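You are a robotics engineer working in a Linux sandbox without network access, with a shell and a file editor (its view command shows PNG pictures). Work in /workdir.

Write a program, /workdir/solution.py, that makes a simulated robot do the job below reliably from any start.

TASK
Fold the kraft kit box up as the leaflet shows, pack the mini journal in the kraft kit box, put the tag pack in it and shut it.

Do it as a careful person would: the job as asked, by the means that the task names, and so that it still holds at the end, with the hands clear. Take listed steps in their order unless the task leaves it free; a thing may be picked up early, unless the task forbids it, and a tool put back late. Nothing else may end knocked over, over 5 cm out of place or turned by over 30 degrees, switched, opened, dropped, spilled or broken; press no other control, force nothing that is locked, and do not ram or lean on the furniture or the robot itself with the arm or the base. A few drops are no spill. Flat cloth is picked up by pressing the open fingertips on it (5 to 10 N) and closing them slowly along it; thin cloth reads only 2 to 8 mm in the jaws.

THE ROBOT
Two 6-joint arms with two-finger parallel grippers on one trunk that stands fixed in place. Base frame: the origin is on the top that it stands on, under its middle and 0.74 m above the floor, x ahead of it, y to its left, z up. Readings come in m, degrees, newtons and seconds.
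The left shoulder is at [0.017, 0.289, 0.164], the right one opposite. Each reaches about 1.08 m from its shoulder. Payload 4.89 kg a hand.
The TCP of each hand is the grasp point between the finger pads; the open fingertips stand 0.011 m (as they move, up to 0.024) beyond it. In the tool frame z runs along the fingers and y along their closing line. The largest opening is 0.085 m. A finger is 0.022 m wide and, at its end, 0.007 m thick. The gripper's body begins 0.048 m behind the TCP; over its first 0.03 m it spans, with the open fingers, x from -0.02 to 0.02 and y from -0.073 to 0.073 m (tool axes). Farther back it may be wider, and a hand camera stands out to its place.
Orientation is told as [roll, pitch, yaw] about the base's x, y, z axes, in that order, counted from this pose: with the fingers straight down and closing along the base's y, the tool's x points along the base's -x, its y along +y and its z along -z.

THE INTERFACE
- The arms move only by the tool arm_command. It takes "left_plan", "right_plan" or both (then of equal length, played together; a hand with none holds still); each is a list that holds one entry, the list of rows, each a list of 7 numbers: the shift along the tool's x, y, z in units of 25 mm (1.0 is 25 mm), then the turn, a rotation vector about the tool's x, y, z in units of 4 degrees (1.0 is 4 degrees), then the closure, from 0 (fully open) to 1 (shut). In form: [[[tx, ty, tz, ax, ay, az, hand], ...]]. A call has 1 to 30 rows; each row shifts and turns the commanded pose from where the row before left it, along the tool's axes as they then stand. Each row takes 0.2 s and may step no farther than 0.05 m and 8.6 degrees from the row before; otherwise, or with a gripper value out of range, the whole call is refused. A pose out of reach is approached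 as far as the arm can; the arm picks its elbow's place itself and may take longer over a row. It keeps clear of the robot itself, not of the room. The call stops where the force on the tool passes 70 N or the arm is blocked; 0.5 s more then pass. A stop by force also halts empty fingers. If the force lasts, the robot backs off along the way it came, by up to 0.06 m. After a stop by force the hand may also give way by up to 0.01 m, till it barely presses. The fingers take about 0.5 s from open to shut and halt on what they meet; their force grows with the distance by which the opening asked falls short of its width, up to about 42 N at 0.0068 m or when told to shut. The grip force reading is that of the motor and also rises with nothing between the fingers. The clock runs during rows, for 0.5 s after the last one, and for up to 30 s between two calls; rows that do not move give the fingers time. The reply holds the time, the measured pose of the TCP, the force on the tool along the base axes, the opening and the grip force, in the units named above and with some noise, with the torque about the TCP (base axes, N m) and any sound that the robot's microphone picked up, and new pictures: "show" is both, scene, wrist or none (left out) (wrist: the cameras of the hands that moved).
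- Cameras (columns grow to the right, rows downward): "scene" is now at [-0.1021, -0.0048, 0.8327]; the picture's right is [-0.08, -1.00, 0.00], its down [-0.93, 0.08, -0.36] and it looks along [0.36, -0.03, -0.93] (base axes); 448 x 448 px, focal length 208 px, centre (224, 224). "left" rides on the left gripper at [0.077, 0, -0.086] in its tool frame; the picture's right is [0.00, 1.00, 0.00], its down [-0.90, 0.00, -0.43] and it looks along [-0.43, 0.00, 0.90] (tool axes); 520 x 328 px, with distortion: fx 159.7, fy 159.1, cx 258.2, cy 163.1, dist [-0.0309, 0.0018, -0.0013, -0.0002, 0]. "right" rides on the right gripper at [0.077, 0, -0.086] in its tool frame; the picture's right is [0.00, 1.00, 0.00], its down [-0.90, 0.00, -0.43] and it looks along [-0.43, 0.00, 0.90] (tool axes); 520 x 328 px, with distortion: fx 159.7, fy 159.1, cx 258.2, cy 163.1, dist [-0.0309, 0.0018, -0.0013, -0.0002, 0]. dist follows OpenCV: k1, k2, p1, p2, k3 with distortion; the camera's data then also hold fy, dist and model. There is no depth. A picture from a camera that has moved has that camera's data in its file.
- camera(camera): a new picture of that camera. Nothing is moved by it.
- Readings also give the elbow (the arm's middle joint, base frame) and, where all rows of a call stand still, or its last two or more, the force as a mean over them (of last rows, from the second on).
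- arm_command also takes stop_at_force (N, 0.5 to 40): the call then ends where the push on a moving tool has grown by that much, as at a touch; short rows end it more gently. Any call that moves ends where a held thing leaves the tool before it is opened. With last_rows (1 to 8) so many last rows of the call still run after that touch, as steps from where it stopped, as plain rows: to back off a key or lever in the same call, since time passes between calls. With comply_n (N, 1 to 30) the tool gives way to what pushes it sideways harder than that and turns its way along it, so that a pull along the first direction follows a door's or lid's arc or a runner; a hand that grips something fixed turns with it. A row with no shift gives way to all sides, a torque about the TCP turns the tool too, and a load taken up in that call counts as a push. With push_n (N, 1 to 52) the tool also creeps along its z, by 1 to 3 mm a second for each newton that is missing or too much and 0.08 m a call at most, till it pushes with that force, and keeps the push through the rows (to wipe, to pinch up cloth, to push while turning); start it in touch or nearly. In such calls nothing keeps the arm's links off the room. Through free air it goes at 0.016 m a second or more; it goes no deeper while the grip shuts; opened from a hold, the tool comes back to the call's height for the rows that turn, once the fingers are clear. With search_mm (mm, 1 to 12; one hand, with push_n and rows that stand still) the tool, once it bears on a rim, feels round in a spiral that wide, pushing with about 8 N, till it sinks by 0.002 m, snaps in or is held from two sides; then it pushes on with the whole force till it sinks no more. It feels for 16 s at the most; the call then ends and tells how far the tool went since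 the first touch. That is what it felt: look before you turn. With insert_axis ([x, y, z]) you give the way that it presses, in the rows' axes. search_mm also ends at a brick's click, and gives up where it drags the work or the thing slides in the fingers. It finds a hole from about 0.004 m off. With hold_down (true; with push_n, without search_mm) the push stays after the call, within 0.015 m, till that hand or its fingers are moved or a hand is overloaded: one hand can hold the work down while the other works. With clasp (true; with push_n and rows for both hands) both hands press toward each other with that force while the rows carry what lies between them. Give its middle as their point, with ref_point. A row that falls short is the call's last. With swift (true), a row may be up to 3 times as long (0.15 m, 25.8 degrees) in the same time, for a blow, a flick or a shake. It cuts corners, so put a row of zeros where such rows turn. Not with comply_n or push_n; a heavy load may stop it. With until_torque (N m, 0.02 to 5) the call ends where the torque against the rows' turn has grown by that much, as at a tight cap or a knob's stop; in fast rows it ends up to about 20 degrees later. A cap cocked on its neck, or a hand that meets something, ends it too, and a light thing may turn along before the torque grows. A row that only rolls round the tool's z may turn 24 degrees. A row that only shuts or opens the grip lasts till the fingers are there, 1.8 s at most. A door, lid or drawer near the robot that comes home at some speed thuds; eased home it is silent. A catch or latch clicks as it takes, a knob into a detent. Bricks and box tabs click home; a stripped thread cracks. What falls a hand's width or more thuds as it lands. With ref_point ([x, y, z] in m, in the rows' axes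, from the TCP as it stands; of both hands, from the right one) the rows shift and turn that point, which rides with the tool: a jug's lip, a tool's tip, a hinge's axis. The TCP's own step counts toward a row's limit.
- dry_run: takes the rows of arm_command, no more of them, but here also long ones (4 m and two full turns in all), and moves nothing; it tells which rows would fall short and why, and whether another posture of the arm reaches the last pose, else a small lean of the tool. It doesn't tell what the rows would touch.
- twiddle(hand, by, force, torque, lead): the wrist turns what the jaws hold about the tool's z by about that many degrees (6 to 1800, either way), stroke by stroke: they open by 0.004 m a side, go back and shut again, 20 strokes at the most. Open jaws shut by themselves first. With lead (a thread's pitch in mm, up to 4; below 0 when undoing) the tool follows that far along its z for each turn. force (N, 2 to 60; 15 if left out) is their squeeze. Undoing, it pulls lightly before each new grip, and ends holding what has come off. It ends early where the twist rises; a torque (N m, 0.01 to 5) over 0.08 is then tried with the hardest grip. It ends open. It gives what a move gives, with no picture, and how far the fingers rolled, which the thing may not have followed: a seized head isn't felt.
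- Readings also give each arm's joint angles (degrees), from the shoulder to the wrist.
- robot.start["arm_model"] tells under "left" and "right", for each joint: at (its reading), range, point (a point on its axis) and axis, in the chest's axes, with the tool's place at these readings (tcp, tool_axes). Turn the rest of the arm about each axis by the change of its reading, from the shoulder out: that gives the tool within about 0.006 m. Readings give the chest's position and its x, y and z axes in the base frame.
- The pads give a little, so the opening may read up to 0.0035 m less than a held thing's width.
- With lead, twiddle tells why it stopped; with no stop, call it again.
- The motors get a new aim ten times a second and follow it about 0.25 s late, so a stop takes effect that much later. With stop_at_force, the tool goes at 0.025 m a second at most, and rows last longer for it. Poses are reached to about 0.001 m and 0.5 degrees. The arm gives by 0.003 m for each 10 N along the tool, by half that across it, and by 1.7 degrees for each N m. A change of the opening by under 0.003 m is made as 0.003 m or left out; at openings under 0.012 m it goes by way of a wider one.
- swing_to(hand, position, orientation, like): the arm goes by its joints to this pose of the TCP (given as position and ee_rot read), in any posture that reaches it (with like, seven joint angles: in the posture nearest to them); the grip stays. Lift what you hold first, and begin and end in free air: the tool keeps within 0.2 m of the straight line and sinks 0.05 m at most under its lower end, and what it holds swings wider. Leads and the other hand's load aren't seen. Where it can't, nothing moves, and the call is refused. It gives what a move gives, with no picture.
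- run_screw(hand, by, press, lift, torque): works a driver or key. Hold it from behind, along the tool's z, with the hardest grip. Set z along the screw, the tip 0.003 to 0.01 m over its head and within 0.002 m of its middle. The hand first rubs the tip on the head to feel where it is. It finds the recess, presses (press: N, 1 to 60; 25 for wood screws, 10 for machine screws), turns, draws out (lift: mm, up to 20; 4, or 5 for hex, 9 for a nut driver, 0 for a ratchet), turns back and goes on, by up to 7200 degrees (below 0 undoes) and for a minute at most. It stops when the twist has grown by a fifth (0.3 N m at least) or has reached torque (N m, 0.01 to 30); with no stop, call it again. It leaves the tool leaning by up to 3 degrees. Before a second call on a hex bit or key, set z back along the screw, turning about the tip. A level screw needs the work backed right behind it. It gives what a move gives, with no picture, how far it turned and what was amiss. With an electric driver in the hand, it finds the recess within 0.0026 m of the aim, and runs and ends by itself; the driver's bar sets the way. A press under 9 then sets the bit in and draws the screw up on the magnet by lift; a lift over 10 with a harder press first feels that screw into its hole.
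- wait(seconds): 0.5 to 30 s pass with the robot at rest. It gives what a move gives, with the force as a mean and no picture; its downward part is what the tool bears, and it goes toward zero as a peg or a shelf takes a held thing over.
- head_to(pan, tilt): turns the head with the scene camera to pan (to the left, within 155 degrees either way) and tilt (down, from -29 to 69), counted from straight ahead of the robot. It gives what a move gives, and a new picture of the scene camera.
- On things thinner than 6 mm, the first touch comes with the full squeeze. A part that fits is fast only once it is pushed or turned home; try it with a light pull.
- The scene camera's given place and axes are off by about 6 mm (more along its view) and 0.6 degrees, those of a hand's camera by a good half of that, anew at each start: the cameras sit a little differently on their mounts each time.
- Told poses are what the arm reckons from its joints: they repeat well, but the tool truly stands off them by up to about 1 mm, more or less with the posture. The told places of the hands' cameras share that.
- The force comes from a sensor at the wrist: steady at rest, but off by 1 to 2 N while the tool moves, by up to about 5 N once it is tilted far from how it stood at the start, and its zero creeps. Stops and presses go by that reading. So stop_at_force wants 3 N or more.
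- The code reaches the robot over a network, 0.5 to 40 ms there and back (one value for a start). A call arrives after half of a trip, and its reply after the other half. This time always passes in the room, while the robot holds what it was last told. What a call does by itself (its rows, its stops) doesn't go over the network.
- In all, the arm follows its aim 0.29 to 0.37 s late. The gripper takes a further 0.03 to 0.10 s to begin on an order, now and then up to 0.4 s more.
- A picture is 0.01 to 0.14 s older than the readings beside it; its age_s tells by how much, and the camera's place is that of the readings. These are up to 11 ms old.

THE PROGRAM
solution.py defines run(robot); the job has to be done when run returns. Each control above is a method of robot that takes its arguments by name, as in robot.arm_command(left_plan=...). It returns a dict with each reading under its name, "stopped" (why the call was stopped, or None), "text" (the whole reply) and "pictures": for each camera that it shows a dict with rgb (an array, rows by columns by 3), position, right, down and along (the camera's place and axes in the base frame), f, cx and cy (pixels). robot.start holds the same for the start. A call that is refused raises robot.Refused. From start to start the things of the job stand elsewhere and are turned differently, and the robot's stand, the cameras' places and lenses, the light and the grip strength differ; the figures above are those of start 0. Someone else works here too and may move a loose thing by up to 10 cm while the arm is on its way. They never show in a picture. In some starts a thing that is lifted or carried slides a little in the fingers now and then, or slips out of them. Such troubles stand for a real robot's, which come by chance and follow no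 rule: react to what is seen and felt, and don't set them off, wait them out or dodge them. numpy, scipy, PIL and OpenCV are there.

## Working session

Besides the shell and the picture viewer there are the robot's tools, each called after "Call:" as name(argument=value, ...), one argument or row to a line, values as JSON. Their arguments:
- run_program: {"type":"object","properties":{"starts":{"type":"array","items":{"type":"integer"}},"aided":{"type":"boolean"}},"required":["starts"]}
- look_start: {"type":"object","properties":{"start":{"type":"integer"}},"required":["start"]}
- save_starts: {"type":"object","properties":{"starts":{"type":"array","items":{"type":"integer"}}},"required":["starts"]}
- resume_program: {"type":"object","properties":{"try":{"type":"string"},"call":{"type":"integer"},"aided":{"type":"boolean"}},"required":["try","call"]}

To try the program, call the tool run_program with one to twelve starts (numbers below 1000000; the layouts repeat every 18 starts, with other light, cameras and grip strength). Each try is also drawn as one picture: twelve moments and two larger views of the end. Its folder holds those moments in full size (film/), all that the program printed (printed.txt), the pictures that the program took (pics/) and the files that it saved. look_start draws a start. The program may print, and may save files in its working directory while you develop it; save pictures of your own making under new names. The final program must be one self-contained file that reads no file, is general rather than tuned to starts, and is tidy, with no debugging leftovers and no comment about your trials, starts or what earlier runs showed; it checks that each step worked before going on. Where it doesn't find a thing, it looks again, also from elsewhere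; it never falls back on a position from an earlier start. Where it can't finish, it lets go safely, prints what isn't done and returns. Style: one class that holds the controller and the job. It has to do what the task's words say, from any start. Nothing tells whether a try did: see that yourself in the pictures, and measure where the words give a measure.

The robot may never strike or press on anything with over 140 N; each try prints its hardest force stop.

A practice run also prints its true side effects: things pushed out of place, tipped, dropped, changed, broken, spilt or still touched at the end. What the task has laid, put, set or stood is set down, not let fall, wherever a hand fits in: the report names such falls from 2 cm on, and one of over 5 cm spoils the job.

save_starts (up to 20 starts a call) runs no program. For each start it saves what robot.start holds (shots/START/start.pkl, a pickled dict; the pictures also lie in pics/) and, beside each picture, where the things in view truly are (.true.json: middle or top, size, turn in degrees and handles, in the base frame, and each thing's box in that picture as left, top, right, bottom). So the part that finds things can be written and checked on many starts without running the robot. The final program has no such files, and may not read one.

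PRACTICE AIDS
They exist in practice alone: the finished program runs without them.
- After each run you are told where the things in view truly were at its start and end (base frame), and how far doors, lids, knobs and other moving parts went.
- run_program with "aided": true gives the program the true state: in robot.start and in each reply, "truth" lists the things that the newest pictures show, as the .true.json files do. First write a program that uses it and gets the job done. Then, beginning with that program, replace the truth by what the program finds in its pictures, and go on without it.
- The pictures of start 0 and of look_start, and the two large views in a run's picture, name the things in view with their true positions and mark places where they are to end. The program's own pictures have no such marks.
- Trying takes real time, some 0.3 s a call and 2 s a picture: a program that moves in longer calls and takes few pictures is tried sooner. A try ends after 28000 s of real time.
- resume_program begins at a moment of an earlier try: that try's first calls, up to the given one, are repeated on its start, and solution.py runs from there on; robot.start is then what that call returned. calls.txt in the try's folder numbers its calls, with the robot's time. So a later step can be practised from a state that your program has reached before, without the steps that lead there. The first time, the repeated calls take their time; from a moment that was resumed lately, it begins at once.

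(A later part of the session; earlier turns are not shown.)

```bash
cd /workdir; cat src/b_ctrl.py src/c_look.py
```

```text
class KitBoxPacker:
    def __init__(self, robot):
        self.robot = robot
        self.reply = robot.start
        self.aim = {hand: self.measured(hand) for hand in HANDS}
        self.mount_errors = {camera: np.zeros(6) for camera in (*HANDS, "scene")}
        self.calibrated = False
        self.box = None
        self.folds = dict.fromkeys(CREASES, 0.0)
        self.clicks = 0
        self.items = {}  # where each thing to be packed was last seen on the table
        self.packed = set()
        self.load = None  # the hand that carries a thing, and where it picked it up

    # ---------------------------------------------------------------- moving the hands

    def measured(self, hand):
        axes = Rotation.from_euler("xyz", self.reply[hand + "_ee_rot"], degrees=True).as_matrix() @ TOOL_DOWN
        opening = float(np.clip(self.width(hand), 0.0, FULL_OPENING))
        return np.array(self.reply[hand + "_position"]) * 1000 + axes[:, 2] * tip_reach(opening), axes, opening

    def width(self, hand):
        return self.reply[hand + "_width"] * 1000

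    def trim(self, *hands):
        """Counts further moves from where these hands stand; the openings asked for stay."""
        for hand in hands:
            tip, axes, width = self.measured(hand)
            opening = self.aim[hand][2]
            self.aim[hand] = (tip + axes[:, 2] * (tip_reach(opening) - tip_reach(width)), axes, opening)

    def note(self, reply):
        self.reply = reply
        self.clicks += reply["text"].count("click")

    def pause(self, seconds):
        self.note(self.robot.wait(seconds=seconds))

    def sample(self, paths, speed, spin):
        """One waypoint a row for each hand; the hands pass their n-th waypoints together."""
        tracks = {hand: [self.aim[hand]] for hand in paths}
        for n in range(max(map(len, paths.values()))):
            legs = {hand: (tracks[hand][-1], path[min(n, len(path) - 1)]) for hand, path in paths.items()}
            seconds = max(max(np.linalg.norm(end[0] - start[0]) / speed,
                              np.degrees(Rotation.from_matrix(start[1].T @ end[1]).magnitude()) / spin)
                          for start, end in legs.values())
            count = max(1, int(np.ceil(seconds / ROW_TIME - 1e-6)))
            for hand, (start, end) in legs.items():
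                tracks[hand] += [(start[0] + (end[0] - start[0]) * share, between(start[1], end[1], share),
                                  start[2] + (end[2] - start[2]) * share)
                                 for share in np.arange(1, count + 1) / count]
        return {hand: track[1:] for hand, track in tracks.items()}

    def rows(self, hand, track):
        poses = [(tip - axes[:, 2] * tip_reach(opening), axes, opening)
                 for tip, axes, opening in [self.aim[hand]] + track]
        return [[*map(float, before.T @ (tcp - start) / 25),
                 *map(float, np.degrees(Rotation.from_matrix(before.T @ axes).as_rotvec()) / 4),
                 float(np.clip(1 - opening / FULL_OPENING, 0, 1))]
                for (start, before, _), (tcp, axes, opening) in zip(poses, poses[1:])]

    def move(self, speed=120.0, spin=35.0, guard=None, push=None, **paths):
        """Runs the hands through their waypoints.

        A guard (N) ends the move at a touch, and tells so. With a push (N) the fingers keep
        pressing on what lies under them, till they are moved again.
        """
        tracks = self.sample(paths, min(speed, 25.0) if guard else speed, spin)
        options = {"stop_at_force": guard} if guard else {"push_n": push, "hold_down": True} if push else {}
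        length, done = len(next(iter(tracks.values()))), 0
        while done < length:
            part = {hand: track[done:done + 30] for hand, track in tracks.items()}
            self.note(self.robot.arm_command(**{hand + "_plan": [self.rows(hand, part[hand])] for hand in part}, **options))
            stop = self.reply["stopped"] or ""
            row = re.search(r"row (\d+)", stop)
            last = min(int(row.group(1)), 30) - 1 if row else -1
            self.aim.update({hand: part[hand][last] for hand in part})
            if not stop and "out of reach" not in self.reply["text"]:
                done += 30
                continue
            self.trim(*HANDS)
            if "left the tool" in stop and row and not self.load:  # card has only shifted between the pads
                done += last
            elif guard and stop and "left the tool" not in stop:
                return True
            else:
                raise RuntimeError(stop or "a hand could not reach its place")
        return False

    def grip(self, hand, opening):
        """Sets the opening with the fingertips kept in place, and gives the width read."""
        self.move(**{hand: [(*self.aim[hand][:2], opening)] * 4})
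        return self.width(hand)

    def raised(self, hand, height):
        tip, axes, opening = self.aim[hand]
        return np.array([tip[0], tip[1], max(tip[2], height)]), axes, opening

    def backed(self, hand, distance):
        tip, axes, opening = self.aim[hand]
        return tip - distance * axes[:, 2], axes, opening

    def route(self, hand, goal, height):
        """Up to a height, then round the arm's foot to over the goal, without winding the wrist up."""
        start, foot = self.raised(hand, height), ARM_FOOT[hand]
        ends = [(np.linalg.norm(tip[:2] - foot), bearing(tip[:2] - foot), max(tip[2], height),
                 wrap(bearing(axes[:, 0]), wrist_roll_middle(hand, tip, axes))) for tip, axes, _ in (start, goal)]
        tilts = [turn(-end[3]) @ pose[1] for end, pose in zip(ends, (start, goal))]
        path = [start]
        for share in (0.25, 0.5, 0.75, 1.0):
            radius, angle, z, yaw = (1 - share) * np.array(ends[0]) + share * np.array(ends[1])
            tip = np.array([foot[0] + radius * cos(angle), foot[1] + radius * sin(angle), z])
            path.append((tip, turn(yaw) @ between(*tilts, share), goal[2]))
        return path

    def travel(self, height=75.0, **goals):
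        """Takes the hands over everything lower than a height, and feels the last of the way down."""
        paths = {hand: self.route(hand, goal, height) for hand, goal in goals.items()}
        for hand, (tip, axes, opening) in goals.items():
            paths[hand].append((np.array([tip[0], tip[1], max(tip[2], 55.0)]), axes, opening))
        self.move(speed=180.0, **paths)
        if any(tip[2] < 55 for tip, _, _ in goals.values()):
            self.descend(**goals)

    def descend(self, **goals):
        self.trim(*goals)
        if self.move(guard=12.0, **{hand: [goal] for hand, goal in goals.items()}):
            raise RuntimeError("a hand met something on its way down")

    def at(self, x, y, z, axes, opening=0.0):
        """A waypoint given in the box frame."""
        return on_table(self.box, (x, y, z)), turn(self.box[2]) @ axes, opening

    def resting(self, hand):
        return np.array([315.0, 275.0 * SIDE[hand], 160.0]), tool_axes(70 * SIDE[hand]), FULL_OPENING

    def reaching(self, hand, x, y, z, camera):
        """Shut fingers with their lowest corner at z; near the arm's foot the wrist leans away from it."""
        out = np.array([x, y]) - ARM_FOOT[hand]
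        lean = np.degrees(np.arcsin(np.clip((NEAREST_WRIST - np.linalg.norm(out)) / WRIST_TO_TIP, 0, 0.7)))
        axes = tool_axes(camera, lean, bearing(out))
        return np.array([x, y, z + np.abs(axes[2, :2]) @ (EDGE, 4.0)]), axes, 0.0

    def let_go(self):
        """Puts back what is being carried, frees both hands and lifts them clear."""
        if self.load:
            (hand, source), self.load = self.load, None
            if self.width(hand) > source[2] + 2.5:
                self.move(speed=90.0, **{hand: self.route(hand, source, CARRY)})
                self.move(guard=4.0, **{hand: [source]})
        self.aim = {hand: self.measured(hand) for hand in HANDS}
        opened = {hand: (tip, axes, min(FULL_OPENING, width + 14) if width > 1.5 else 0.0)
                  for hand, (tip, axes, width) in self.aim.items()}
        self.move(**{hand: [opened[hand]] * 4 for hand in HANDS})
        self.move(speed=50.0, **{hand: [self.backed(hand, 50.0)] for hand in HANDS})
        self.move(**{hand: [self.raised(hand, self.headroom())] for hand in HANDS})

    # ---------------------------------------------------------------- looking

    def look(self, *cameras):
        self.pause(0.5)
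        return [make_view(camera, self.robot.camera(camera=camera)["pictures"][camera]) for camera in cameras]

    def headroom(self, *shapes):
        """A height at which the fingertips pass over the box as it stands, or may stand."""
        return max(rim[:, 2].max() for shape in (self.folds, *shapes) for rim, _ in box_faces(shape)) + 35

    def overviews(self):
        """Yields pictures of the whole table, from other places each time."""
        for x, y, z, camera in ((240, 150, 280, 180), (300, 260, 260, 110), (330, 110, 330, 150)):
            self.travel(height=330.0, **{hand: (np.array([x, y * SIDE[hand], z], float),
                                                tool_axes(camera * SIDE[hand]), FULL_OPENING) for hand in HANDS})
            yield self.look(*HANDS, "scene")

    def fit_box(self, views, place, shape, loose=()):
        """The share of the box's outline that agrees with the views, its place and its loose creases."""
        names = [name for name in CREASES if shape[name] or name in loose]
        fitted, share = fit_outline(
            [view for view in views if view.camera in HANDS],
            lambda numbers: (placed_faces(numbers, box_faces(dict(zip(names, numbers[3:])))), self.mount_errors),
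            [*place, *(shape[name] for name in names)], [8, 8, 3, *(8 if name in loose else 1.5 for name in names)],
            COLOUR[BOX], (14, 7, 3, 2) if self.calibrated else (14, 7, 4))
        return share, fitted[:3], {**shape, **{name: angle for name, angle in zip(names, fitted[3:]) if name in loose}}

    def find_box(self, shapes=None, views=None):
        """Searches the table for the box, which has one of these shapes."""
        shapes = shapes or [self.folds]
        for views in itertools.chain([views] if views else [], self.overviews()):
            place, score = search_table(views, self.mount_errors, BOX, box_faces(shapes[0]))
            if not self.calibrated:
                if score > 0.65:
                    self.box = self.fit_box(views, place, shapes[0])[1]
                    return
                continue
            places = [place] + [self.box + (x, y, 0) for x in range(-80, 81, 40) for y in range(-80, 81, 40)]
            share, place, _ = max((self.fit_box(views, place, shape) for place in places for shape in shapes),
                                  key=lambda fit: fit[0])
            if share > 0.45:
                self.box = place
                return
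        raise RuntimeError("the box is not to be seen")

    def look_at_box(self, goal=None):
        """Measures the box from both sides; each crease in the goal may or may not have got there."""
        goal = goal or {}
        choices = [(angle, self.folds[name]) if abs(angle - self.folds[name]) > 20 else (angle,)
                   for name, angle in goal.items()]
        shapes = [{**self.folds, **dict(zip(goal, angles))} for angles in itertools.product(*choices)]
        for _ in range(2):
            self.travel(height=self.headroom(*shapes), **{
                hand: self.at(0, 105 * SIDE[hand], 170, tool_axes(90 * SIDE[hand]), FULL_OPENING) for hand in HANDS})
            views = self.look(*HANDS)
            fits = [self.fit_box(views, self.box, shape, goal) for shape in shapes]
            # Where the views leave it open, a crease is taken to be where it was bent to.
            merits = [card_covered(views, placed_faces(place, box_faces(fitted)), self.mount_errors)
                      + 35 * sum(shape[name] == angle for name, angle in goal.items())
                      for shape, (_, place, fitted) in zip(shapes, fits)]
            share, place, fitted = fits[int(np.argmax(merits))]
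            if share > 0.5:
                self.box, self.folds = place, fitted
                return views
            self.find_box([self.folds] + shapes[:len(shapes) > 1])
        raise RuntimeError("the box does not have the shape expected")

    def calibrate(self):
        """Finds how the hand cameras sit on their mounts from views of the flat blank, all round."""
        views = []
        for hand in HANDS:
            self.travel(height=120.0, **{OTHER[hand]: self.resting(OTHER[hand])})
            for camera, x, z in ((180, 0, 150), (90, -30, 200), (90, 60, 110), (30, 10, 150)):
                camera *= SIDE[hand]
                self.travel(height=110.0, **{hand: self.at(x - 45 * cos(camera), -45 * sin(camera), z,
                                                           tool_axes(camera), FULL_OPENING)})
                views += self.look(hand)
        flat = box_faces({})
        fitted, share = fit_outline(
            views, lambda numbers: (placed_faces(numbers, flat), {"left": numbers[3:9], "right": numbers[9:]}),
            [*self.box, *np.zeros(12)], [10, 10, 4] + 2 * [3, 3, 5, 0.5, 0.5, 0.5], COLOUR[BOX], (12, 6, 3, 2))
        if share < 0.65:
            raise RuntimeError("the views of the blank do not agree")
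        self.box = fitted[:3]
        self.mount_errors.update(left=fitted[3:9], right=fitted[9:])
        self.calibrated = True

    def spot_item(self, name, views):
        """Takes a thing's place on the table from the views, if it is clearly in them."""
        faces = item_faces(name)
        place, score = search_table(views, self.mount_errors, name, faces)
        if score < 0.55:
            return False
        nearest = min(views, key=lambda view: np.linalg.norm(view.origin - (*place[:2], 0)))
        self.items[name] = fit_outline([nearest], lambda numbers: (placed_faces(numbers, faces), self.mount_errors),
                                       place, [6, 6, 8], COLOUR[name], (6, 3, 2))[0]
        return True

    def nearer_hand(self, name):
        return "left" if self.items[name][1] > 0 else "right"

    def find_item(self, name):
        """Looks for a thing from beside the box, and failing that from farther off."""
        hand = self.nearer_hand(name)
        self.travel(height=self.headroom(), **{hand: self.resting(hand)})
        if not any(self.spot_item(name, views) for views in itertools.chain([self.look(hand)], self.overviews())):
            raise RuntimeError(f"the {name} is not to be seen")

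    def survey(self):
        self.items = {}
        for views in self.overviews():
            if all([self.spot_item(name, views) for name in ITEM_SIZE if name not in self.items]):
                return self.find_box(views=views)
        raise RuntimeError("the things to be packed are not to be seen")
```

```bash
cd /workdir; cat src/d_prep.py src/e_fold.py
```

```text
    # ---------------------------------------------------------------- making room

    def parking_spot(self, hand):
        """Beside the stations and the blank, and where the hand can later pick a thing up."""
        rim = np.vstack([rim for rim, _ in placed_faces(self.box, box_faces(self.folds))])
        for y in np.arange(275.0, 340.0, 10.0) * SIDE[hand]:
            if np.linalg.norm(rim[:, :2] - (305.0, y), axis=1).min() > 105:
                break
        return np.array([305.0, y])

    def drag(self, hand, top, path):
        """Presses a fingertip on a thing of this height, and draws it along a path that is given on the table."""
        path = [(tip + (top - 2.2) * UP, axes, opening) for tip, axes, opening in path]
        self.travel(height=self.headroom() + 40, **{hand: (path[0][0] + 55 * UP, *path[0][1:])})
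        self.trim(hand)
        if self.move(guard=5.0, **{hand: [(path[0][0] + 6 * UP, *path[0][1:])]}):  # it leans on something
            above = (self.aim[hand][0] - path[0][0])[2] * UP
            self.move(speed=10.0, push=6.0, **{hand: [(tip + above, axes, opening) for tip, axes, opening in path]})
            self.trim(hand)
        else:
            self.move(speed=8.0, **{hand: path[:1]})
            self.move(speed=35.0, **{hand: path[1:]})
        self.move(speed=60.0, **{hand: [self.raised(hand, 70)]})

    def park(self, name):
        """Slides a thing out of the way of the folding."""
        for _ in range(4):
            hand = self.nearer_hand(name)
            spot = self.parking_spot(hand)
            if np.linalg.norm(self.items[name][:2] - spot) < 20:
                return
            self.drag(hand, ITEM_SIZE[name][2], [self.reaching(hand, *point, 0, bearing(point - ARM_FOOT[hand]) + 90 * SIDE[hand])
                                                 for point in np.linspace(self.items[name][:2], spot, 6)])
            self.find_item(name)
        raise RuntimeError(f"the {name} could not be moved aside")

    def make_room(self):
        """Looks whether the things that still wait on the table have stayed aside."""
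        for name in ITEM_SIZE:
            if name not in self.packed:
                self.find_item(name)
                self.park(name)

    def clamp_spots(self, place, edges, gap):
        """Where the two fingers stand on the table, this far off two opposite edges of the blank."""
        across = np.subtract(*edges) / np.linalg.norm(np.subtract(*edges))
        return {hand: on_table(place, [*(edge + across * SIDE[hand] * (EDGE + gap)), 0])[:2]
                for hand, edge in zip(HANDS, edges)}

    def clamp_reach(self, places, edges):
        """Through how many of these places both hands can follow two edges of the blank."""
        for count, place in enumerate(places):
            spots = self.clamp_spots(place, edges, 0.0 if count else 12.0)
            if not 40 < bearing(spots["left"] - spots["right"]) < 155 or any(
                    np.linalg.norm(spot) < 112 or np.linalg.norm(spot - ARM_FOOT[hand]) < 235
                    or spot[0] + SIDE[hand] * spot[1] < 130 for hand, spot in spots.items()):
                return count
        return len(places)

    def nudge_blank(self):
        """Turns and slides the blank toward its station, held lightly between two fingertips."""
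        rim = np.vstack([rim for rim, _ in box_faces({})])
        goal = np.array([*FRONT_STATION[:2], wrap(FRONT_STATION[2], self.box[2])])
        places = np.linspace(self.box, goal, 3 + int(abs(goal[2] - self.box[2]) / 4))
        places[5:, 1] = goal[1]  # a long turn is made midway between the arms
        for place in places[1:]:
            place[0] -= max(0.0, on_table(place, rim)[:, 0].max() - FARTHEST_AHEAD)
        edges = max((pair[::order] for panel, angle, *pair in CLAMP_EDGES if abs(self.folds[panel] - angle) < 15
                     for order in (1, -1)),
                    key=lambda pair: self.clamp_reach(places, pair))
        places = places[:self.clamp_reach(places, edges)]
        if len(places) < 2:
            raise RuntimeError("no two edges of the blank are in reach")

        def fingers(steps):
            paths = {hand: [] for hand in HANDS}
            for place, gap, z in steps:
                spots = self.clamp_spots(place, edges, gap)
                for hand in HANDS:
                    paths[hand].append(self.reaching(hand, *spots[hand], z, bearing(spots[hand] - spots[OTHER[hand]])))
            return paths

        self.travel(**{hand: path[0] for hand, path in fingers([(places[0], 12, 5)]).items()})
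        self.trim(*HANDS)
        self.move(speed=15.0, **fingers([(places[0], 12, HOVER), (places[0], -0.8, HOVER)]))
        self.move(speed=40.0, spin=20.0, **fingers([(place, -0.8, HOVER) for place in places]))
        self.move(speed=40.0, **fingers([(places[-1], 6, HOVER), (places[-1], 8, 30)]))
        self.box = places[-1]

    def bring_to(self, station):
        """Slides the box to a station, unless it stands there."""
        has_wall = self.folds["front wall"] > 75
        shift, twist = (7.0, 2.5) if has_wall else (13.0, 4.5)
        for _ in range(9):
            if np.linalg.norm(self.box[:2] - station[:2]) < shift and abs(wrap(self.box[2] - station[2])) < twist:
                self.box[2] = wrap(self.box[2])
                return
            if has_wall:
                self.travel(height=self.headroom(), left=self.resting("left"))
                self.take_wall("right", 0, 18)
                self.slide_box(station, 0, 18)
            else:
                self.nudge_blank()
            if self.calibrated:
                self.look_at_box()
            else:
                self.find_box()
        raise RuntimeError("the box could not be brought into reach")

    def prepare(self):
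        self.survey()
        for name in ITEM_SIZE:
            self.park(name)
        self.bring_to(FRONT_STATION)
        self.calibrate()

    # ---------------------------------------------------------------- folding
    # A crease keeps only part of a bend, so each panel is bent well past its goal and held there.

    def pin(self, hand, x, y, push=None, level=CARD):
        """A fingertip over a spot of the box, or pressing it down with this force."""
        z = level + EDGE * sin(15) + (6.0 if push is None else -GIVE * push)
        return self.at(x, y, z, tool_axes(90 * SIDE[hand], 15))

    def lift(self, hand):
        self.move(speed=70.0, **{hand: [self.raised(hand, 85)]})
        self.trim(hand)

    def wall_grip(self, hand, y, z, lean=0.0, back=0.0, opening=WALL_GRIP):
        """Astride the front wall, the wrist leaning to the hand's own side."""
        return self.at(65.5, y + SIDE[hand] * back * sin(lean), z + back * cos(lean),
                       tool_axes(90 * SIDE[hand], lean), opening)

    def take_wall(self, hand, y, z, lean=0.0):
        self.travel(height=self.headroom(), **{hand: self.wall_grip(hand, y, z, lean, 50, 30)})
        self.descend(**{hand: self.wall_grip(hand, y, z, lean, 0, 30)})
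        if not WALL_GRIP + 0.8 < self.grip(hand, WALL_GRIP) < 13.0:
            raise RuntimeError("the front wall is not between the fingers")

    def leave_wall(self, hand):
        """Lets go of the front wall and presses its top down, as every grip works the tabs up in their slots."""
        top = partial(self.pin, hand, 64.5, 30 * SIDE[hand])
        self.grip(hand, 30.0)
        self.move(speed=80.0, **{hand: [self.backed(hand, 45.0)] + [top(level=46)] * 2})
        self.move(speed=20.0, **{hand: [top(push=46, level=42)] * 3})
        self.lift(hand)

    def slide_box(self, station, y, z, lean=0.0):
        """Slides the box, whose front wall the right hand holds, to a station and lets go."""
        path = []
        for self.box in np.linspace(self.box, station, 5):
            path.append(self.wall_grip("right", y, z, lean))
        self.move(speed=55.0, spin=20.0, right=path)
        self.leave_wall("right")

    def beside(self, hand, *spots):
        """A path on the hand's own side of the box, by the (y, z) of the inner edge of its fingertips."""
        return [self.at(0, SIDE[hand] * (y + EDGE), z, tool_axes(90 * SIDE[hand])) for y, z in spots]

    def fold_side(self, hand):
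        """Presses on a flat side's edge, takes it up and bends it over; the other hand holds the base down."""
        beside, holder, spot = partial(self.beside, hand), OTHER[hand], (0, -44 * SIDE[hand])
        self.travel(**{holder: self.pin(holder, *spot), hand: beside((134.5, 5))[0]})
        self.move(speed=15.0, **{holder: [self.pin(holder, *spot, push=42)]})
        self.trim(hand)
        self.move(speed=12.0, **{hand: beside((134.5, HOVER), (127.5, HOVER), (126.5, -0.3), (121, -0.3), (120.5, 4), (118.5, 10))})
        self.move(speed=27.0, **{hand: beside((115.5, 18), (110, 25), (100, 26), (88, 25), (66, 22), (57, 15))})
        self.pause(5.5)
        self.move(speed=50.0, **{hand: beside((88, 28), (100, 30), (105, 60))})
        self.move(speed=60.0, **{holder: [self.raised(holder, 65)]})

    def fold_ear(self, hand, end):
        """Sweeps an ear round its upright crease; end is 1 at the front and -1 at the back."""
        side, holder = SIDE[hand], OTHER[hand]

        def finger(angle, z=None):
            facing = min(angle, 75)
            clear = CARD / 2 + EDGE * abs(cos(angle - facing)) + 10 * abs(sin(angle - facing))
            return self.at(end * (65.7 + 33 * cos(angle) + clear * sin(angle)), side * (90 - 33 * sin(angle) + clear * cos(angle)),
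                           z or np.interp(angle, (0, 70, 110), (12, 16, 26)),
                           tool_axes(bearing((end * sin(facing), side * cos(facing))), np.interp(angle, (70, 110), (8, 0))))

        spot = (-25 if end > 0 else 0, -48 * side)
        self.travel(**{holder: self.pin(holder, *spot), hand: self.at(97 * end, 119 * side, 12, tool_axes(90 * side, 8))})
        self.move(speed=15.0, **{holder: [self.pin(holder, *spot, push=18)]})
        self.move(speed=60.0, **{hand: [finger(angle) for angle in (0, 20, 45, 60, 80, 90, 110, 125, 147)]})
        self.pause(4.5)
        self.move(**{hand: [finger(angle) for angle in (120, 100, 80, 60)] + [finger(60, 65)]})
        self.move(**{holder: [self.raised(holder, 65)]})

    def straighten_sides(self):
        self.travel(**{hand: self.beside(hand, (110, 28))[0] for hand in HANDS})
        self.move(speed=30.0, **{hand: self.beside(hand, (95, 28), (86, 28)) for hand in HANDS})
        self.pause(2)
        self.move(speed=75.0, **{hand: self.beside(hand, (105, 28), (105, 60)) for hand in HANDS})

    def lift_front_edge(self):
        """One finger presses on the blank's front edge and takes it up; the other, kept low, takes it over."""
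        def fingers(*stages):
            path = []
            for first_x, first_z, second_x, second_z in stages:
                span = np.array([first_x - second_x, 34.0, first_z - second_z])
                across = span / np.linalg.norm(span)
                axes = turn(bearing(across) - 90) @ turn(np.degrees(np.arcsin(across[2])), (1, 0, 0)) @ tool_axes(0)
                path.append(self.at(*(second_x + EDGE, -22, second_z) + span / 2, axes, np.linalg.norm(span) - 7))
            return path

        self.travel(right=fingers((163, 5, 168, 6))[0])
        self.trim("right")
        self.move(speed=15.0, right=fingers((155.5, 2, 160.5, 3), (155.5, -1, 160.5, 1.5)))
        self.move(speed=6.0, right=fingers((149.8, -1, 155.5, 1.5)))
        self.move(speed=20.0, right=fingers((149.5, 6, 155, 2), (148.7, 13, 154, 2)))
        self.move(speed=10.0, right=fingers((149.2, 13, 149.2, 2), (154, 13, 149.2, 2)))
        self.move(speed=30.0, right=fingers(*((x + 5, z + 11, x, z) for x, z in ((147, 10), (143.5, 20), (137, 30), (128, 39), (114, 48)))))

    def hold_base(self):
        self.travel(height=self.headroom(), left=self.pin("left", -35, 45))
        self.move(speed=15.0, left=[self.pin("left", -35, 45, push=10)])
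        self.move(push=33.0, left=[self.aim["left"]] * 5)
        self.trim("left")

    def raise_front_wall(self):
        """Pushes the front wall upright and creases its top over the ears."""
        def finger(*spots):
            return [self.at(x + EDGE, -15, z, tool_axes(0)) for x, z in spots]

        self.hold_base()
        if self.folds["front wall"] < 25:
            self.lift_front_edge()
        else:
            self.travel(height=110.0, right=finger((135, 40))[0])
        self.move(speed=40.0, right=finger((94, 61), (76, 68), (68, 72), (54, 70), (54, 70)))
        self.move(speed=25.0, right=finger((41, 59), (29, 47), (22, 43), (22, 34), (24, 27), (25.5, 24)))
        self.pause(5)
        self.move(speed=75.0, right=finger((20, 36), (14, 50), (14, 95)))
        self.lift("left")

    def jaws(self, y, rear_x, rear_z, front_x, front_z):
        """A waypoint of the right hand, by the inner edges of its fingertips, which stand one behind the other."""
        lean = np.degrees(np.arctan2(rear_z - front_z, front_x - rear_x))
        return self.at((rear_x + front_x) / 2, y, (rear_z + front_z) / 2, tool_axes(-90, lean, 0),
                       np.hypot(front_x - rear_x, front_z - rear_z))

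    def roll_inner_wall(self):
        """Pinches the inner wall down over the ears, and presses its tabs into their slots."""
        jaws = partial(self.jaws, -30)

        def tilted(rear_x):  # one fingertip pushes the inner wall's foot, the other pad backs the wall's top
            rise = (rear_x - 55.5) * 15 / 32
            return jaws(rear_x, 9, rear_x + np.sqrt(15 ** 2 - rise ** 2), 9 + rise)

        self.hold_base()
        self.travel(height=100.0, right=jaws(60, 130, 130, 82))
        self.move(speed=75.0, right=[jaws(42, 72, 111, 25)])
        self.move(speed=40.0, right=[jaws(10, 70, 72, 27)] * 2)
        for tips in ((36, 45, 71.5, 24), (42, 30, 71.5, 22), (50, 14, 71.5, 14), (48, 9, 71.5, 9), (55.5, 9, 70.5, 9)):
            self.move(speed=20.0, spin=15.0, right=[jaws(*tips)] * 3)
        self.lift("left")
        self.move(speed=80.0, left=[self.pin("left", 64, 70, level=z) for z in (56, 44)])
        for foot in (66.0, 67.0, 68.0):
            self.move(speed=15.0, left=[self.pin("left", 64, 70, push=0, level=45)])
            self.move(spin=10.0, right=[tilted(foot)])
            self.move(speed=10.0, left=[self.pin("left", 64, 70, push=40, level=42)])
            self.pause(1)
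            self.move(spin=10.0, right=[tilted(61.0), jaws(55.5, 9, 71.5, 9)])
            if self.clicks > 1:
                break
        self.pause(4)
        self.move(speed=60.0, left=[self.raised("left", 75), self.pin("left", -35, 90, level=75)])
        self.leave_wall("right")
        if not self.clicks:
            raise RuntimeError("the tabs have not clicked home")
        self.folds.update({"wall top": 85.0, "inner wall": 94.0, "left front ear": 89.0, "right front ear": 89.0})

    def raise_back_wall(self):
        """Tips the tray till a leaning finger fits under the left wing, and swings the lid up with that."""
        def tipped(angle):
            tip, axes, opening = self.wall_grip("right", -55, 22, 20)
            pivot, tilt = on_table(self.box, (70.5, 0, 0)), turn(angle, turn(self.box[2])[:, 1])
            return pivot + tilt @ (tip - pivot), tilt @ axes, opening

        def under(angle, y=93.0):
            return self.at(-77 - 110 * cos(angle), y, 150 * sin(angle) - 58, tool_axes(90, 45))

        self.take_wall("right", -55, 22, 20)
        self.travel(height=self.headroom(), left=under(35, 140))
        self.move(speed=30.0, spin=12.0, right=[tipped(angle) for angle in (8, 16, 24)])
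        self.move(speed=50.0, left=[under(35)])
        self.move(speed=30.0, spin=12.0, right=[tipped(angle) for angle in (16, 8, 0, -6)])  # the grip gives a little
        self.move(speed=50.0, left=[under(angle) for angle in range(45, 96, 10)])
        self.pause(5)
        self.move(speed=50.0, left=[under(angle) for angle in range(85, 34, -10)] + [under(35, 150)])
        self.move(spin=12.0, right=[tipped(0)])
        self.leave_wall("right")

    def astride_lid(self, hand, angle, opening=60.0, depth=21.0, gap=0.0):
        """The rear finger behind the flap's edge, with the back wall and the lid at this angle."""
        lean = 15 * cos(angle)  # keeps the wrist off the mast
        return self.at(-69 - 197 * cos(angle) - CARD / 2 - gap + max(opening, CARD) / 2, 45 * SIDE[hand],
                       197 * sin(angle) - depth - opening / 2 * sin(lean), tool_axes(90 * SIDE[hand], lean, 0), opening)

    def stand_lid(self, hand, depth):
        """Pushes the lid upright and pinches it this far from the top; the other hand holds the front wall."""
        start = self.folds["back wall"]
        self.take_wall(OTHER[hand], -55 * SIDE[hand], 22, 20)
        self.travel(height=self.headroom(), **{hand: self.astride_lid(hand, start, gap=20)})
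        self.move(speed=70.0, **{hand: [self.astride_lid(hand, angle, depth=np.interp(angle, (72, 90), (21, depth)))
                                        for angle in np.linspace(start, 90, 8)]})
        self.move(speed=50.0, **{hand: [self.astride_lid(hand, 90, opening, depth) for opening in (40, 20, 0, 0, 0)]})
        if not 1.5 < self.width(hand) < 5.0:
            raise RuntimeError("the lid is not between the fingers")

    def fold_wing(self, hand):
        """Sweeps a wing round its crease, while the other hand holds the lid upright."""
        side, holder = SIDE[hand], OTHER[hand]

        def finger(angle, gap=0.0, z=130.0):
            clear = CARD / 2 + EDGE + gap
            return self.at(-69 + 26 * sin(angle) - clear * cos(angle), side * (82 + 26 * cos(angle) + clear * sin(angle)), z,
                           tool_axes(side * (180 - angle), 12 * abs(cos(angle))))

        self.stand_lid(holder, 53)
        try:
            self.leave_wall(hand)
            self.move(**{hand: [finger(90, 30, 140), finger(45, 25), finger(0, 12)]})
            self.move(speed=30.0, **{hand: [finger(angle) for angle in np.linspace(0, 172, 13)]})
            self.pause(5.5)
            self.move(speed=50.0, **{hand: [finger(angle) for angle in range(150, 89, -15)] + [finger(90, 30, 140)]})
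        finally:  # the lid's spring would push a free tray across the table
            self.take_wall(hand, -55 * SIDE[holder], 22, 20)
            self.move(speed=50.0, **{holder: [self.astride_lid(holder, 90, opening, 53) for opening in (20, 40, 60)]})
            self.move(speed=70.0, **{holder: [self.astride_lid(holder, angle) for angle in (75, 60, 48)]
                                     + [self.astride_lid(holder, 45, gap=12)]})
            self.leave_wall(hand)

    def fold_flap(self):
        """Pinches the flap of the upright lid and bends it, as the lid goes back."""
        def on_flap(angle, bend, opening=0.0, back=0.0):
            lean = angle - 90 + bend
            return self.at(-69 - 167 * cos(angle) + (7.5 + back) * sin(lean), 45,
                           CARD / 2 + 167 * sin(angle) + (7.5 + back) * cos(lean), tool_axes(90, lean, 0), opening)

        self.stand_lid("left", 21)
        self.move(speed=60.0, spin=20.0, left=[on_flap(90 - 44 * share, 102 * share) for share in np.linspace(0.1, 1, 10)])
        self.pause(3)
        self.move(speed=60.0, spin=25.0, left=[on_flap(45, bend) for bend in (85, 70, 57)])
        self.grip("left", 26.0)
        self.move(speed=80.0, left=[on_flap(45, 57, 26, 55)])
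        self.slide_box(PACK_STATION, -55, 22, 20)
```

```bash
cd /workdir; cat src/g_pack.py src/h_run.py; cat src/dev_base.py; cat lg2.sh
```

```text
    # ---------------------------------------------------------------- packing and shutting

    def carry_in(self, name):
        """Picks a thing up by its long sides and sets it down on its seat in the box."""
        _, width, _ = ITEM_SIZE[name]
        self.find_item(name)
        if np.linalg.norm(self.items[name][:2] - self.parking_spot(self.nearer_hand(name))) > 45:
            self.park(name)
        hand, place = self.nearer_hand(name), self.items[name]
        self.travel(height=self.headroom(), **{OTHER[hand]: self.resting(OTHER[hand])})
        middle = wrist_roll_middle(hand, np.array([*place[:2], 0]), TOOL_DOWN)
        axes = tool_axes(middle + (place[2] - middle + 90) % 180 - 90)
        self.travel(**{hand: (np.array([*place[:2], 3.0]), axes, FULL_OPENING - 5)})
        self.grip(hand, width + 4)
        squeeze = width - 6
        if abs(self.grip(hand, squeeze) - width + 1) > 3:
            raise RuntimeError(f"the {name} is not between the fingers")

        self.load = (hand, self.aim[hand])
        seat = np.array(ITEM_SEAT[name])
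        self.move(speed=90.0, **{hand: self.route(hand, self.at(*seat, CARRY, tool_axes(180), squeeze), CARRY)})
        held, score = search_box(self.look(hand), self.mount_errors, name, self.box, CARRY - 3)
        if self.width(hand) < width - 4:
            raise RuntimeError(f"the {name} has slipped out of the fingers")
        if score > 0.45:  # it may sit off the middle of the fingers
            seat[0] += np.clip(seat[0] - held[0], -30, 30)
        self.move(speed=40.0, **{hand: [self.at(*seat, CARRY, tool_axes(180), squeeze)]})
        self.trim(hand)
        if self.move(guard=4.0, **{hand: [self.at(*seat, 14, tool_axes(180), squeeze)]}) and self.aim[hand][0][2] > 30:
            raise RuntimeError(f"the {name} has met the rim of the box")
        self.move(speed=8.0, guard=4.0, **{hand: [self.at(*seat, 4, tool_axes(180), squeeze)]})
        self.load = None
        self.grip(hand, width + 8)
        self.move(speed=80.0, **{hand: [self.raised(hand, 75)]})

    def slide_to_seat(self, name, place):
        """Slides a thing within the box with a fingertip on its top."""
        hand = "left" if ITEM_SEAT[name][1] > 0 else "right"
        self.take_wall(OTHER[hand], -50 * SIDE[hand], 24, 15)
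        self.drag(hand, CARD + ITEM_SIZE[name][2], [
            self.at(x, y, 0, tool_axes(90 * SIDE[hand] + heading)) for x, y, heading in np.linspace(place, (*ITEM_SEAT[name], 0), 4)])
        self.leave_wall(OTHER[hand])

    def pack(self, name):
        """Brings a thing into the box, till it is seen to lie clear of where the wings and the flap go."""
        for _ in range(5):
            views = self.look_at_box()
            place, score, level = max(((*search_box(views, self.mount_errors, name, self.box, level), level)
                                       for level in (CARD, 16.0, 29.0, 42.0)), key=lambda found: found[1])
            inside = score > 0.5 and abs(place[0]) < 70 and abs(place[1]) < 92
            extent = np.abs(on_table(place, item_faces(name)[0][0])).max(axis=0)
            if inside and level == CARD and extent[0] < 56 and extent[1] < 75 and abs(place[1] - ITEM_SEAT[name][1]) < 7:
                self.packed.add(name)
                return
            if inside:
                self.slide_to_seat(name, place)
            elif score > 0.5:
                self.items[name] = np.array([*on_table(self.box, (*place[:2], 0))[:2], self.box[2] + place[2]])
                self.park(name)
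            else:
                self.bring_to(PACK_STATION)
                self.carry_in(name)
        raise RuntimeError(f"the {name} does not lie in its place")

    def check_packing(self):
        for name in ITEM_SIZE:
            self.pack(name)

    def backstop(self, x, z, y=0.0):
        """Shut fingers behind the box, by the face that they turn to it."""
        return self.at(x - EDGE, y, z, tool_axes(180))

    def lid_angle(self):
        """From upright; the shut lid has 90 degrees."""
        return self.folds["back wall"] + self.folds["lid"] - 90

    def shut(self):
        """One finger pushes the lid over and keeps it down, while the other curls the flap in behind the front wall."""
        jaws = partial(self.jaws, 0)

        def astride(wall, lid, flap=None, inward=0.0, gap=0.0):
            x, z = -69 - 39 * cos(wall) + 128 * sin(lid), CARD / 2 + 39 * sin(wall) + 128 * cos(lid)
            slope = max(lid, 0.0)
            rear_x, rear_z = x - 18 * sin(slope) - 1.5 * cos(slope) - gap, z - 18 * cos(slope) + 1.5 * sin(slope)
            if flap is None:
                return jaws(rear_x, rear_z, rear_x + 80, rear_z)
            return jaws(rear_x, rear_z, x + 13 * sin(lid + flap) - 1.5 * cos(lid + flap) - inward,
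                        z + 13 * cos(lid + flap) + 1.5 * sin(lid + flap))

        wall, lid = self.folds["back wall"], self.lid_angle()
        swing = np.linspace((wall, lid), (min(90.0, wall + 0.55 * (42 - lid)), 42.0), 7)
        self.take_wall("left", 48, 27, 40)
        self.travel(height=self.headroom(), right=astride(wall, lid, gap=15))
        self.move(speed=80.0, right=[astride(*angles) for angles in swing])
        self.grip("left", 30.0)
        self.move(left=[self.backed("left", 90)] + [
            self.backstop(*spot) for spot in ((-40, 70, 150), (-105, 70, 130), (-105, 70), (-105, 15))])
        self.move(speed=25.0, left=[self.backstop(-69.5, 15)])
        self.move(speed=40.0, right=[astride(90, angle) for angle in (52, 61, 70)])
        for pose in ((70, 58, 0), (70, 80, 2), (72, 103, 4), (77, 103, 4), (81, 101, 3)):
            self.move(speed=25.0, spin=15.0, right=[astride(90, *pose)])
        self.move(speed=20.0, spin=15.0, right=[jaws(39, 56, 66, 49)])
        self.move(speed=20.0, spin=15.0, right=[jaws(39, 50, 90, 48), jaws(39, 42, 90, 36)])
        self.move(speed=10.0, right=[jaws(39, 41, 80, 36), jaws(39, 41, 71, 36)])  # squares the box against the backstop
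        self.pause(5)
        self.move(speed=12.0, right=[jaws(39, 41, 79, 36), jaws(39, 52, 79, 47)])
        self.move(speed=40.0, right=[jaws(39, 90, 79, 90)], left=[self.backstop(-90, 20)])

    def seat_lid(self):
        """Presses the lid's edge and the front wall's top down together, and checks that the lid stays there."""
        self.travel(height=self.headroom(), right=self.resting("right"), left=self.pin("left", 65, 0, level=70))
        self.move(speed=15.0, left=[self.pin("left", 65, 0, push=42, level=42)])
        self.pause(3)
        self.move(speed=20.0, left=[self.raised("left", 60)])
        self.look_at_box({"lid": 92.0})
        if self.lid_angle() < 85:
            raise RuntimeError("the lid stays ajar")
    # ---------------------------------------------------------------- the job

    def fold(self, station, action, goal):
        """Makes a fold at its station, and checks that its creases stay near the angles of the goal."""
        self.bring_to(station)
        try:
            action()
        except (RuntimeError, self.robot.Refused):
            self.let_go()
            self.look_at_box(goal)
            self.make_room()
            raise
        self.look_at_box(goal)
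        for name, angle in goal.items():
            if self.folds[name] < angle - 13:
                raise RuntimeError(f"the {name} stays at {self.folds[name]:.0f} degrees")

    def steps(self):
        def fold(station, action, *arguments, **goal):
            return partial(self.fold, station, partial(action, *arguments),
                           {name.replace("_", " "): angle for name, angle in goal.items()})

        return [
            ("find the things and make room for the folding", self.prepare),
            ("fold the right side up", fold(FRONT_STATION, self.fold_side, "right", right_side=85)),
            ("fold the left side up", fold(FRONT_STATION, self.fold_side, "left", left_side=85)),
            ("fold the right front ear in", fold(FRONT_STATION, self.fold_ear, "right", 1, right_front_ear=85, right_side=78)),
            ("fold the left front ear in", fold(FRONT_STATION, self.fold_ear, "left", 1, left_front_ear=85, left_side=78)),
            ("set the sides upright", fold(FRONT_STATION, self.straighten_sides, left_side=86, right_side=86)),
            ("fold the front wall up", fold(FRONT_STATION, self.raise_front_wall, front_wall=49, wall_top=62, inner_wall=10)),
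            ("lock the inner wall", fold(FRONT_STATION, self.roll_inner_wall, front_wall=89)),
            ("fold the right back ear in", fold(BACK_STATION, self.fold_ear, "right", -1, right_back_ear=87, right_side=88)),
            ("fold the left back ear in", fold(BACK_STATION, self.fold_ear, "left", -1, left_back_ear=87, left_side=88)),
            ("fold the back wall up", fold(BACK_STATION, self.raise_back_wall, back_wall=45)),
            ("fold the lid's right wing in", fold(BACK_STATION, self.fold_wing, "right", right_wing=96, back_wall=45)),
            ("fold the lid's left wing in", fold(BACK_STATION, self.fold_wing, "left", left_wing=96, back_wall=45)),
            ("fold the lid's flap in", fold(BACK_STATION, self.fold_flap, flap=56, back_wall=45)),
            ("pack the mini journal", partial(self.pack, "mini journal")),
            ("put the tag pack in", partial(self.pack, "tag pack")),
            ("make sure that both lie clear of the lid", self.check_packing),
            ("shut the box", fold(PACK_STATION, self.shut, back_wall=87, lid=92, flap=90)),
            ("press the lid home", self.seat_lid),
        ]

    def attempt(self, what, step):
        for _ in range(4):
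            try:
                step()
                return True
            except (RuntimeError, self.robot.Refused) as trouble:
                print(f"Trying to {what}: {trouble}.")
                with contextlib.suppress(RuntimeError, self.robot.Refused):
                    self.let_go()
        return False

    def do_job(self):
        steps = self.steps()
        while steps and self.attempt(*steps[0]):
            steps.pop(0)
        self.attempt("take the hands clear", lambda: self.travel(
            height=self.headroom(), **{hand: self.resting(hand) for hand in HANDS}))
        print("Not done: " + "; ".join(what for what, _ in steps) + "." if steps else "The box is folded, packed and shut.")


def run(robot):
    KitBoxPacker(robot).do_job()


import pickle,sys
SHORT={'right side':'S+','left side':'S-','right front ear':'E+','left front ear':'E-','front wall':'F','wall top':'T','inner wall':'I','right back ear':'e+','left back ear':'e-','back wall':'B','lid':'L','right lid wing':'W+','left lid wing':'W-','lid flap':'P'}
MINE={'left side':'S+','right side':'S-','left front ear':'E+','right front ear':'E-','front wall':'F','wall top':'T','inner wall':'I','left back ear':'e+','right back ear':'e-','back wall':'B','lid':'L','left wing':'W+','right wing':'W-','flap':'P'}
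def f3(v,n=1): return '['+' '.join(f'{x:.{n}f}' for x in v)+']'
PROBE=()
ONCE=False
class Dev(KitBoxPacker):
    def __init__(s,robot):
        s.logf=open('log.txt','w'); s.vlog=open('moves.txt','w'); s.tr={}; s.now={}; s.shots=[]; s.n=0; s.states=[]; s.fits=[]
        outer=s
        class Count:
            def __getattr__(_,k):
                a=getattr(robot,k)
                if k not in('arm_command','wait','camera','head_to','swing_to'): return a
                def f(**kw):
                    outer.n+=1; r=a(**kw)
                    if k=='camera': outer.take(r)
                    return r
                return f
        super().__init__(Count()); s.take(robot.start)
    def log(s,*a): print(f"{s.reply['t']:.0f}s",*a,file=s.logf,flush=True); print('##',*a,file=s.vlog,flush=True)
    def take(s,r):
        s.now={t['name']:t for t in r.get('truth',[])}; s.tr.update(s.now)
    def true_box(s):
        t=s.tr['kraft kit box']; ys=[t['yaw']-90]
        for q in s.now.values():
            off={'front wall':90,'back wall':-90,'lid':-90,'lid flap':-90,'left side':180,'right side':0}.get(q['name'][14:])
            if off is not None and 'axis' in q: ys.append(ys[0]+wrap(bearing(q['axis'])+off-ys[0]))
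        return np.array([t['centre'][0]*1000,t['centre'][1]*1000,wrap(np.mean(ys[1:] or ys))])
    def true_item(s,n):
        t=s.tr[n]; return np.array([t['centre'][0]*1000,t['centre'][1]*1000,wrap(t['yaw']+90)])
    def angles(s,only=None):
        a={n[14:]:t['now'] for n,t in s.tr.items() if 'now' in t}
        if only is None:
            seen=s.__dict__.setdefault('shown',{}); new={k:v for k,v in a.items() if abs(v-seen.get(k,0))>(8 if 'ear' in k else 2.5)}; seen.update(new)
            return ' '.join(f"{b}{new[k]:.0f}" for k,b in SHORT.items() if k in new)
        r=' '.join(f"{b}{a[k]:.0f}" for k,b in SHORT.items() if k in a and b[0] in only)
        if only=='FTI':
            A=np.cumsum([a.get(k,0) for k in('front wall','wall top','inner wall')]); r+=' tab'+f3([69+cos(A)@[39,7,40.4],1.5+sin(A)@[39,7,40.4]])
        return r
    def err(s,place=None):
        if 'kraft kit box' not in s.tr: return ''
        e=(s.box if place is None else place)-s.true_box(); return 'err'+f3([*(turn(-s.box[2])@[e[0],e[1],0])[:2],wrap(e[2])])
    def look(s,*c):
        v=super().look(*c); tag=sys._getframe(1).f_code.co_name
        s.shots.append(dict(tag=tag,step=s.step,pics=[(x.camera,x.picture) for x in v],truth=dict(s.tr),box=s.box,folds=dict(s.folds),mount=dict(s.mount_errors),t=s.reply['t']))
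        return v
    def fit_box(s,views,place,shape,loose=()):
        r=super().fit_box(views,place,shape,loose); s.shots[-1].update(goal=loose,box=place); s.fits.append(r); return r
    def look_at_box(s,goal=None):
        before=s.box.copy(); s.fits=[]
        try: return super().look_at_box(goal)
        finally: s.log(f' look',*[f'{f[0]:.2f}' for f in s.fits if f[1] is s.box],*[f'{MINE[n]}{s.folds[n]:.0f}' for n in goal or()],'moved',f3(s.box-before,0),s.err(),s.angles())
    def find_box(s,*a,**k):
        s.fits=[]; super().find_box(*a,**k); s.log(f' find_box {max(f[0] for f in s.fits):.2f}',f3(s.box,0),s.err())
    def note(s,r):
        super().note(r)
        if 'left the tool' in (r['stopped'] or ''):
            f=sys._getframe(1); names=[]
            while f: names.append(f.f_code.co_name+':'+str(f.f_lineno)); f=f.f_back
            s.log(' LEFT',r['stopped'][11:32],[n for n in names if not n.startswith(('move','grip','travel','<l'))][0],f3(r['left_wrist_force'],0))
        if 'click' in r['text'] and 'row' not in sys._getframe(1).f_locals and sys._getframe(1).f_code.co_name=='pause': s.log(' click in pause')
    def attempt(s,what,step):
        def logged():
            try: step()
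            except Exception as e:
                s.log('FAIL',repr(e)[:200])
                if ONCE: raise SystemError
                raise
        return super().attempt(what,logged)
    def calibrate(s):
        super().calibrate(); s.log(' calib',f3(s.mount_errors['left']),f3(s.mount_errors['right']),s.err())
    def spot_item(s,name,views):
        r=super().spot_item(name,views)
        if r and name in s.tr: e=s.items[name]-s.true_item(name); s.log(' ',name,f3(s.items[name],0),'err',f3([e[0],e[1],(e[2]+90)%180-90],0))
        else: s.log(' ',name,r and f3(s.items[name],0))
        return r
    def move(s,*a,**k):
        try: return super().move(*a,**k)
        finally:
            f=sys._getframe(1); names=[]
            while f: names.append(f.f_code.co_name); f=f.f_back
            names=[n for n in names if n not in('<lambda>','move')]
            name=names[0] if names[0] not in('travel','grip','descend','hold_bend') else next(n for n in names if n not in('travel','grip','descend','hold_bend'))+'.'+names[0]
            r=s.reply; t=f"{name} {r['t']:.0f}s"; B=turn(-s.box[2]) if s.box is not None else np.eye(3); O=np.array([*s.box[:2],0]) if s.box is not None else np.zeros(3)
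            for h in HANDS:
                F=B@r.get(h+'_mean force',r[h+'_wrist_force'])
                if h in k:
                    p,R,w=s.measured(h); e=B@(p-s.aim[h][0])
                    t+=f" |{h[0].upper()} {f3(B@(p-O))}"+(f" e{f3(e)}" if np.linalg.norm(e)>1.2 else '')+(f" F{f3(F,0)}" if np.linalg.norm(F)>1.8 else '')+(f" w{w:.1f}" if .5<w<84 else '')
                elif np.linalg.norm(F)>5: t+=f" |{h[0]}F{f3(F,0)}"
            x=[l[:170] for l in r['text'].split('\n') if not l.startswith(('t:','left_','right_','chest','head','left joints','right joints','pictures','truth','stops so far')) and l!='stopped: None']
            if name in PROBE and s.tr:
                s.robot.camera(camera='scene'); s.robot.camera(camera=next(h for h in HANDS if h in k)); t+=' -> '+s.angles(PROBE[name])+' '+s.err()
            if x: s.log(' !!',t,*x)
            else: print(t,file=s.vlog,flush=True)
    def state(s): return {k:getattr(s,k) for k in('box','folds','items','packed','mount_errors','calibrated','aim')}
    def dump(s): pickle.dump(s.shots,open('shots.pkl','wb')); pickle.dump(s.states,open('states.pkl','wb'))
_sb=search_box
def search_box(views,m,name,box,level):
    p,sc=_sb(views,m,name,box,level); s=DEV[0]; t=s.now.get(name)
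    if sc>.5 or level>45: s.log(f'  inbox@{level:.0f}',f3(p,0),f'{sc:.2f}',t and 'true'+f3([*(turn(-box[2])@(np.array(t['centre'])*1000-[*box[:2],0])),(t['yaw']-box[2])%180-90],0))
    return p,sc
DEV=[]
def run(robot):
    s=Dev(robot); DEV.append(s); first=0
    if RESUME: first,st=pickle.loads(RESUME); s.__dict__.update(st)
    try:
        for k,(what,step) in list(enumerate(s.steps()))[first:LAST+1]:
            s.step=k; s.states.append((k,s.n,pickle.dumps((k,s.state())))); s.log(f'[{k}] call {s.n}',what)
            if not s.attempt(what,step): s.log('GAVE UP'); break
        else: s.log('DONE',s.angles('SEFTIeBLWP'))
    except SystemError: pass
    finally: s.states.append((99,s.n,pickle.dumps((s.step+1,s.state())))); s.dump()
#!/bin/sh
/workdir/lg.sh $1 | sed 's/inbox@[124][0-9] [^t]*true\[[^]]*\]//g; s/LEFT row [0-9]* ([a-z]* hand): *t* *\([a-z_]*\):[0-9]* \[[^]]*\]/L/g; s/\[\([1-58-9]\)\] \([SEe][-+]*[0-9]* \)*//g; s/inbox@3 \[[^]]*\] //g; s/  */ /g' | grep -v "^ *$" | grep -v "stops so far: [0-9]*, the hardest at [0-9]* N$"
```

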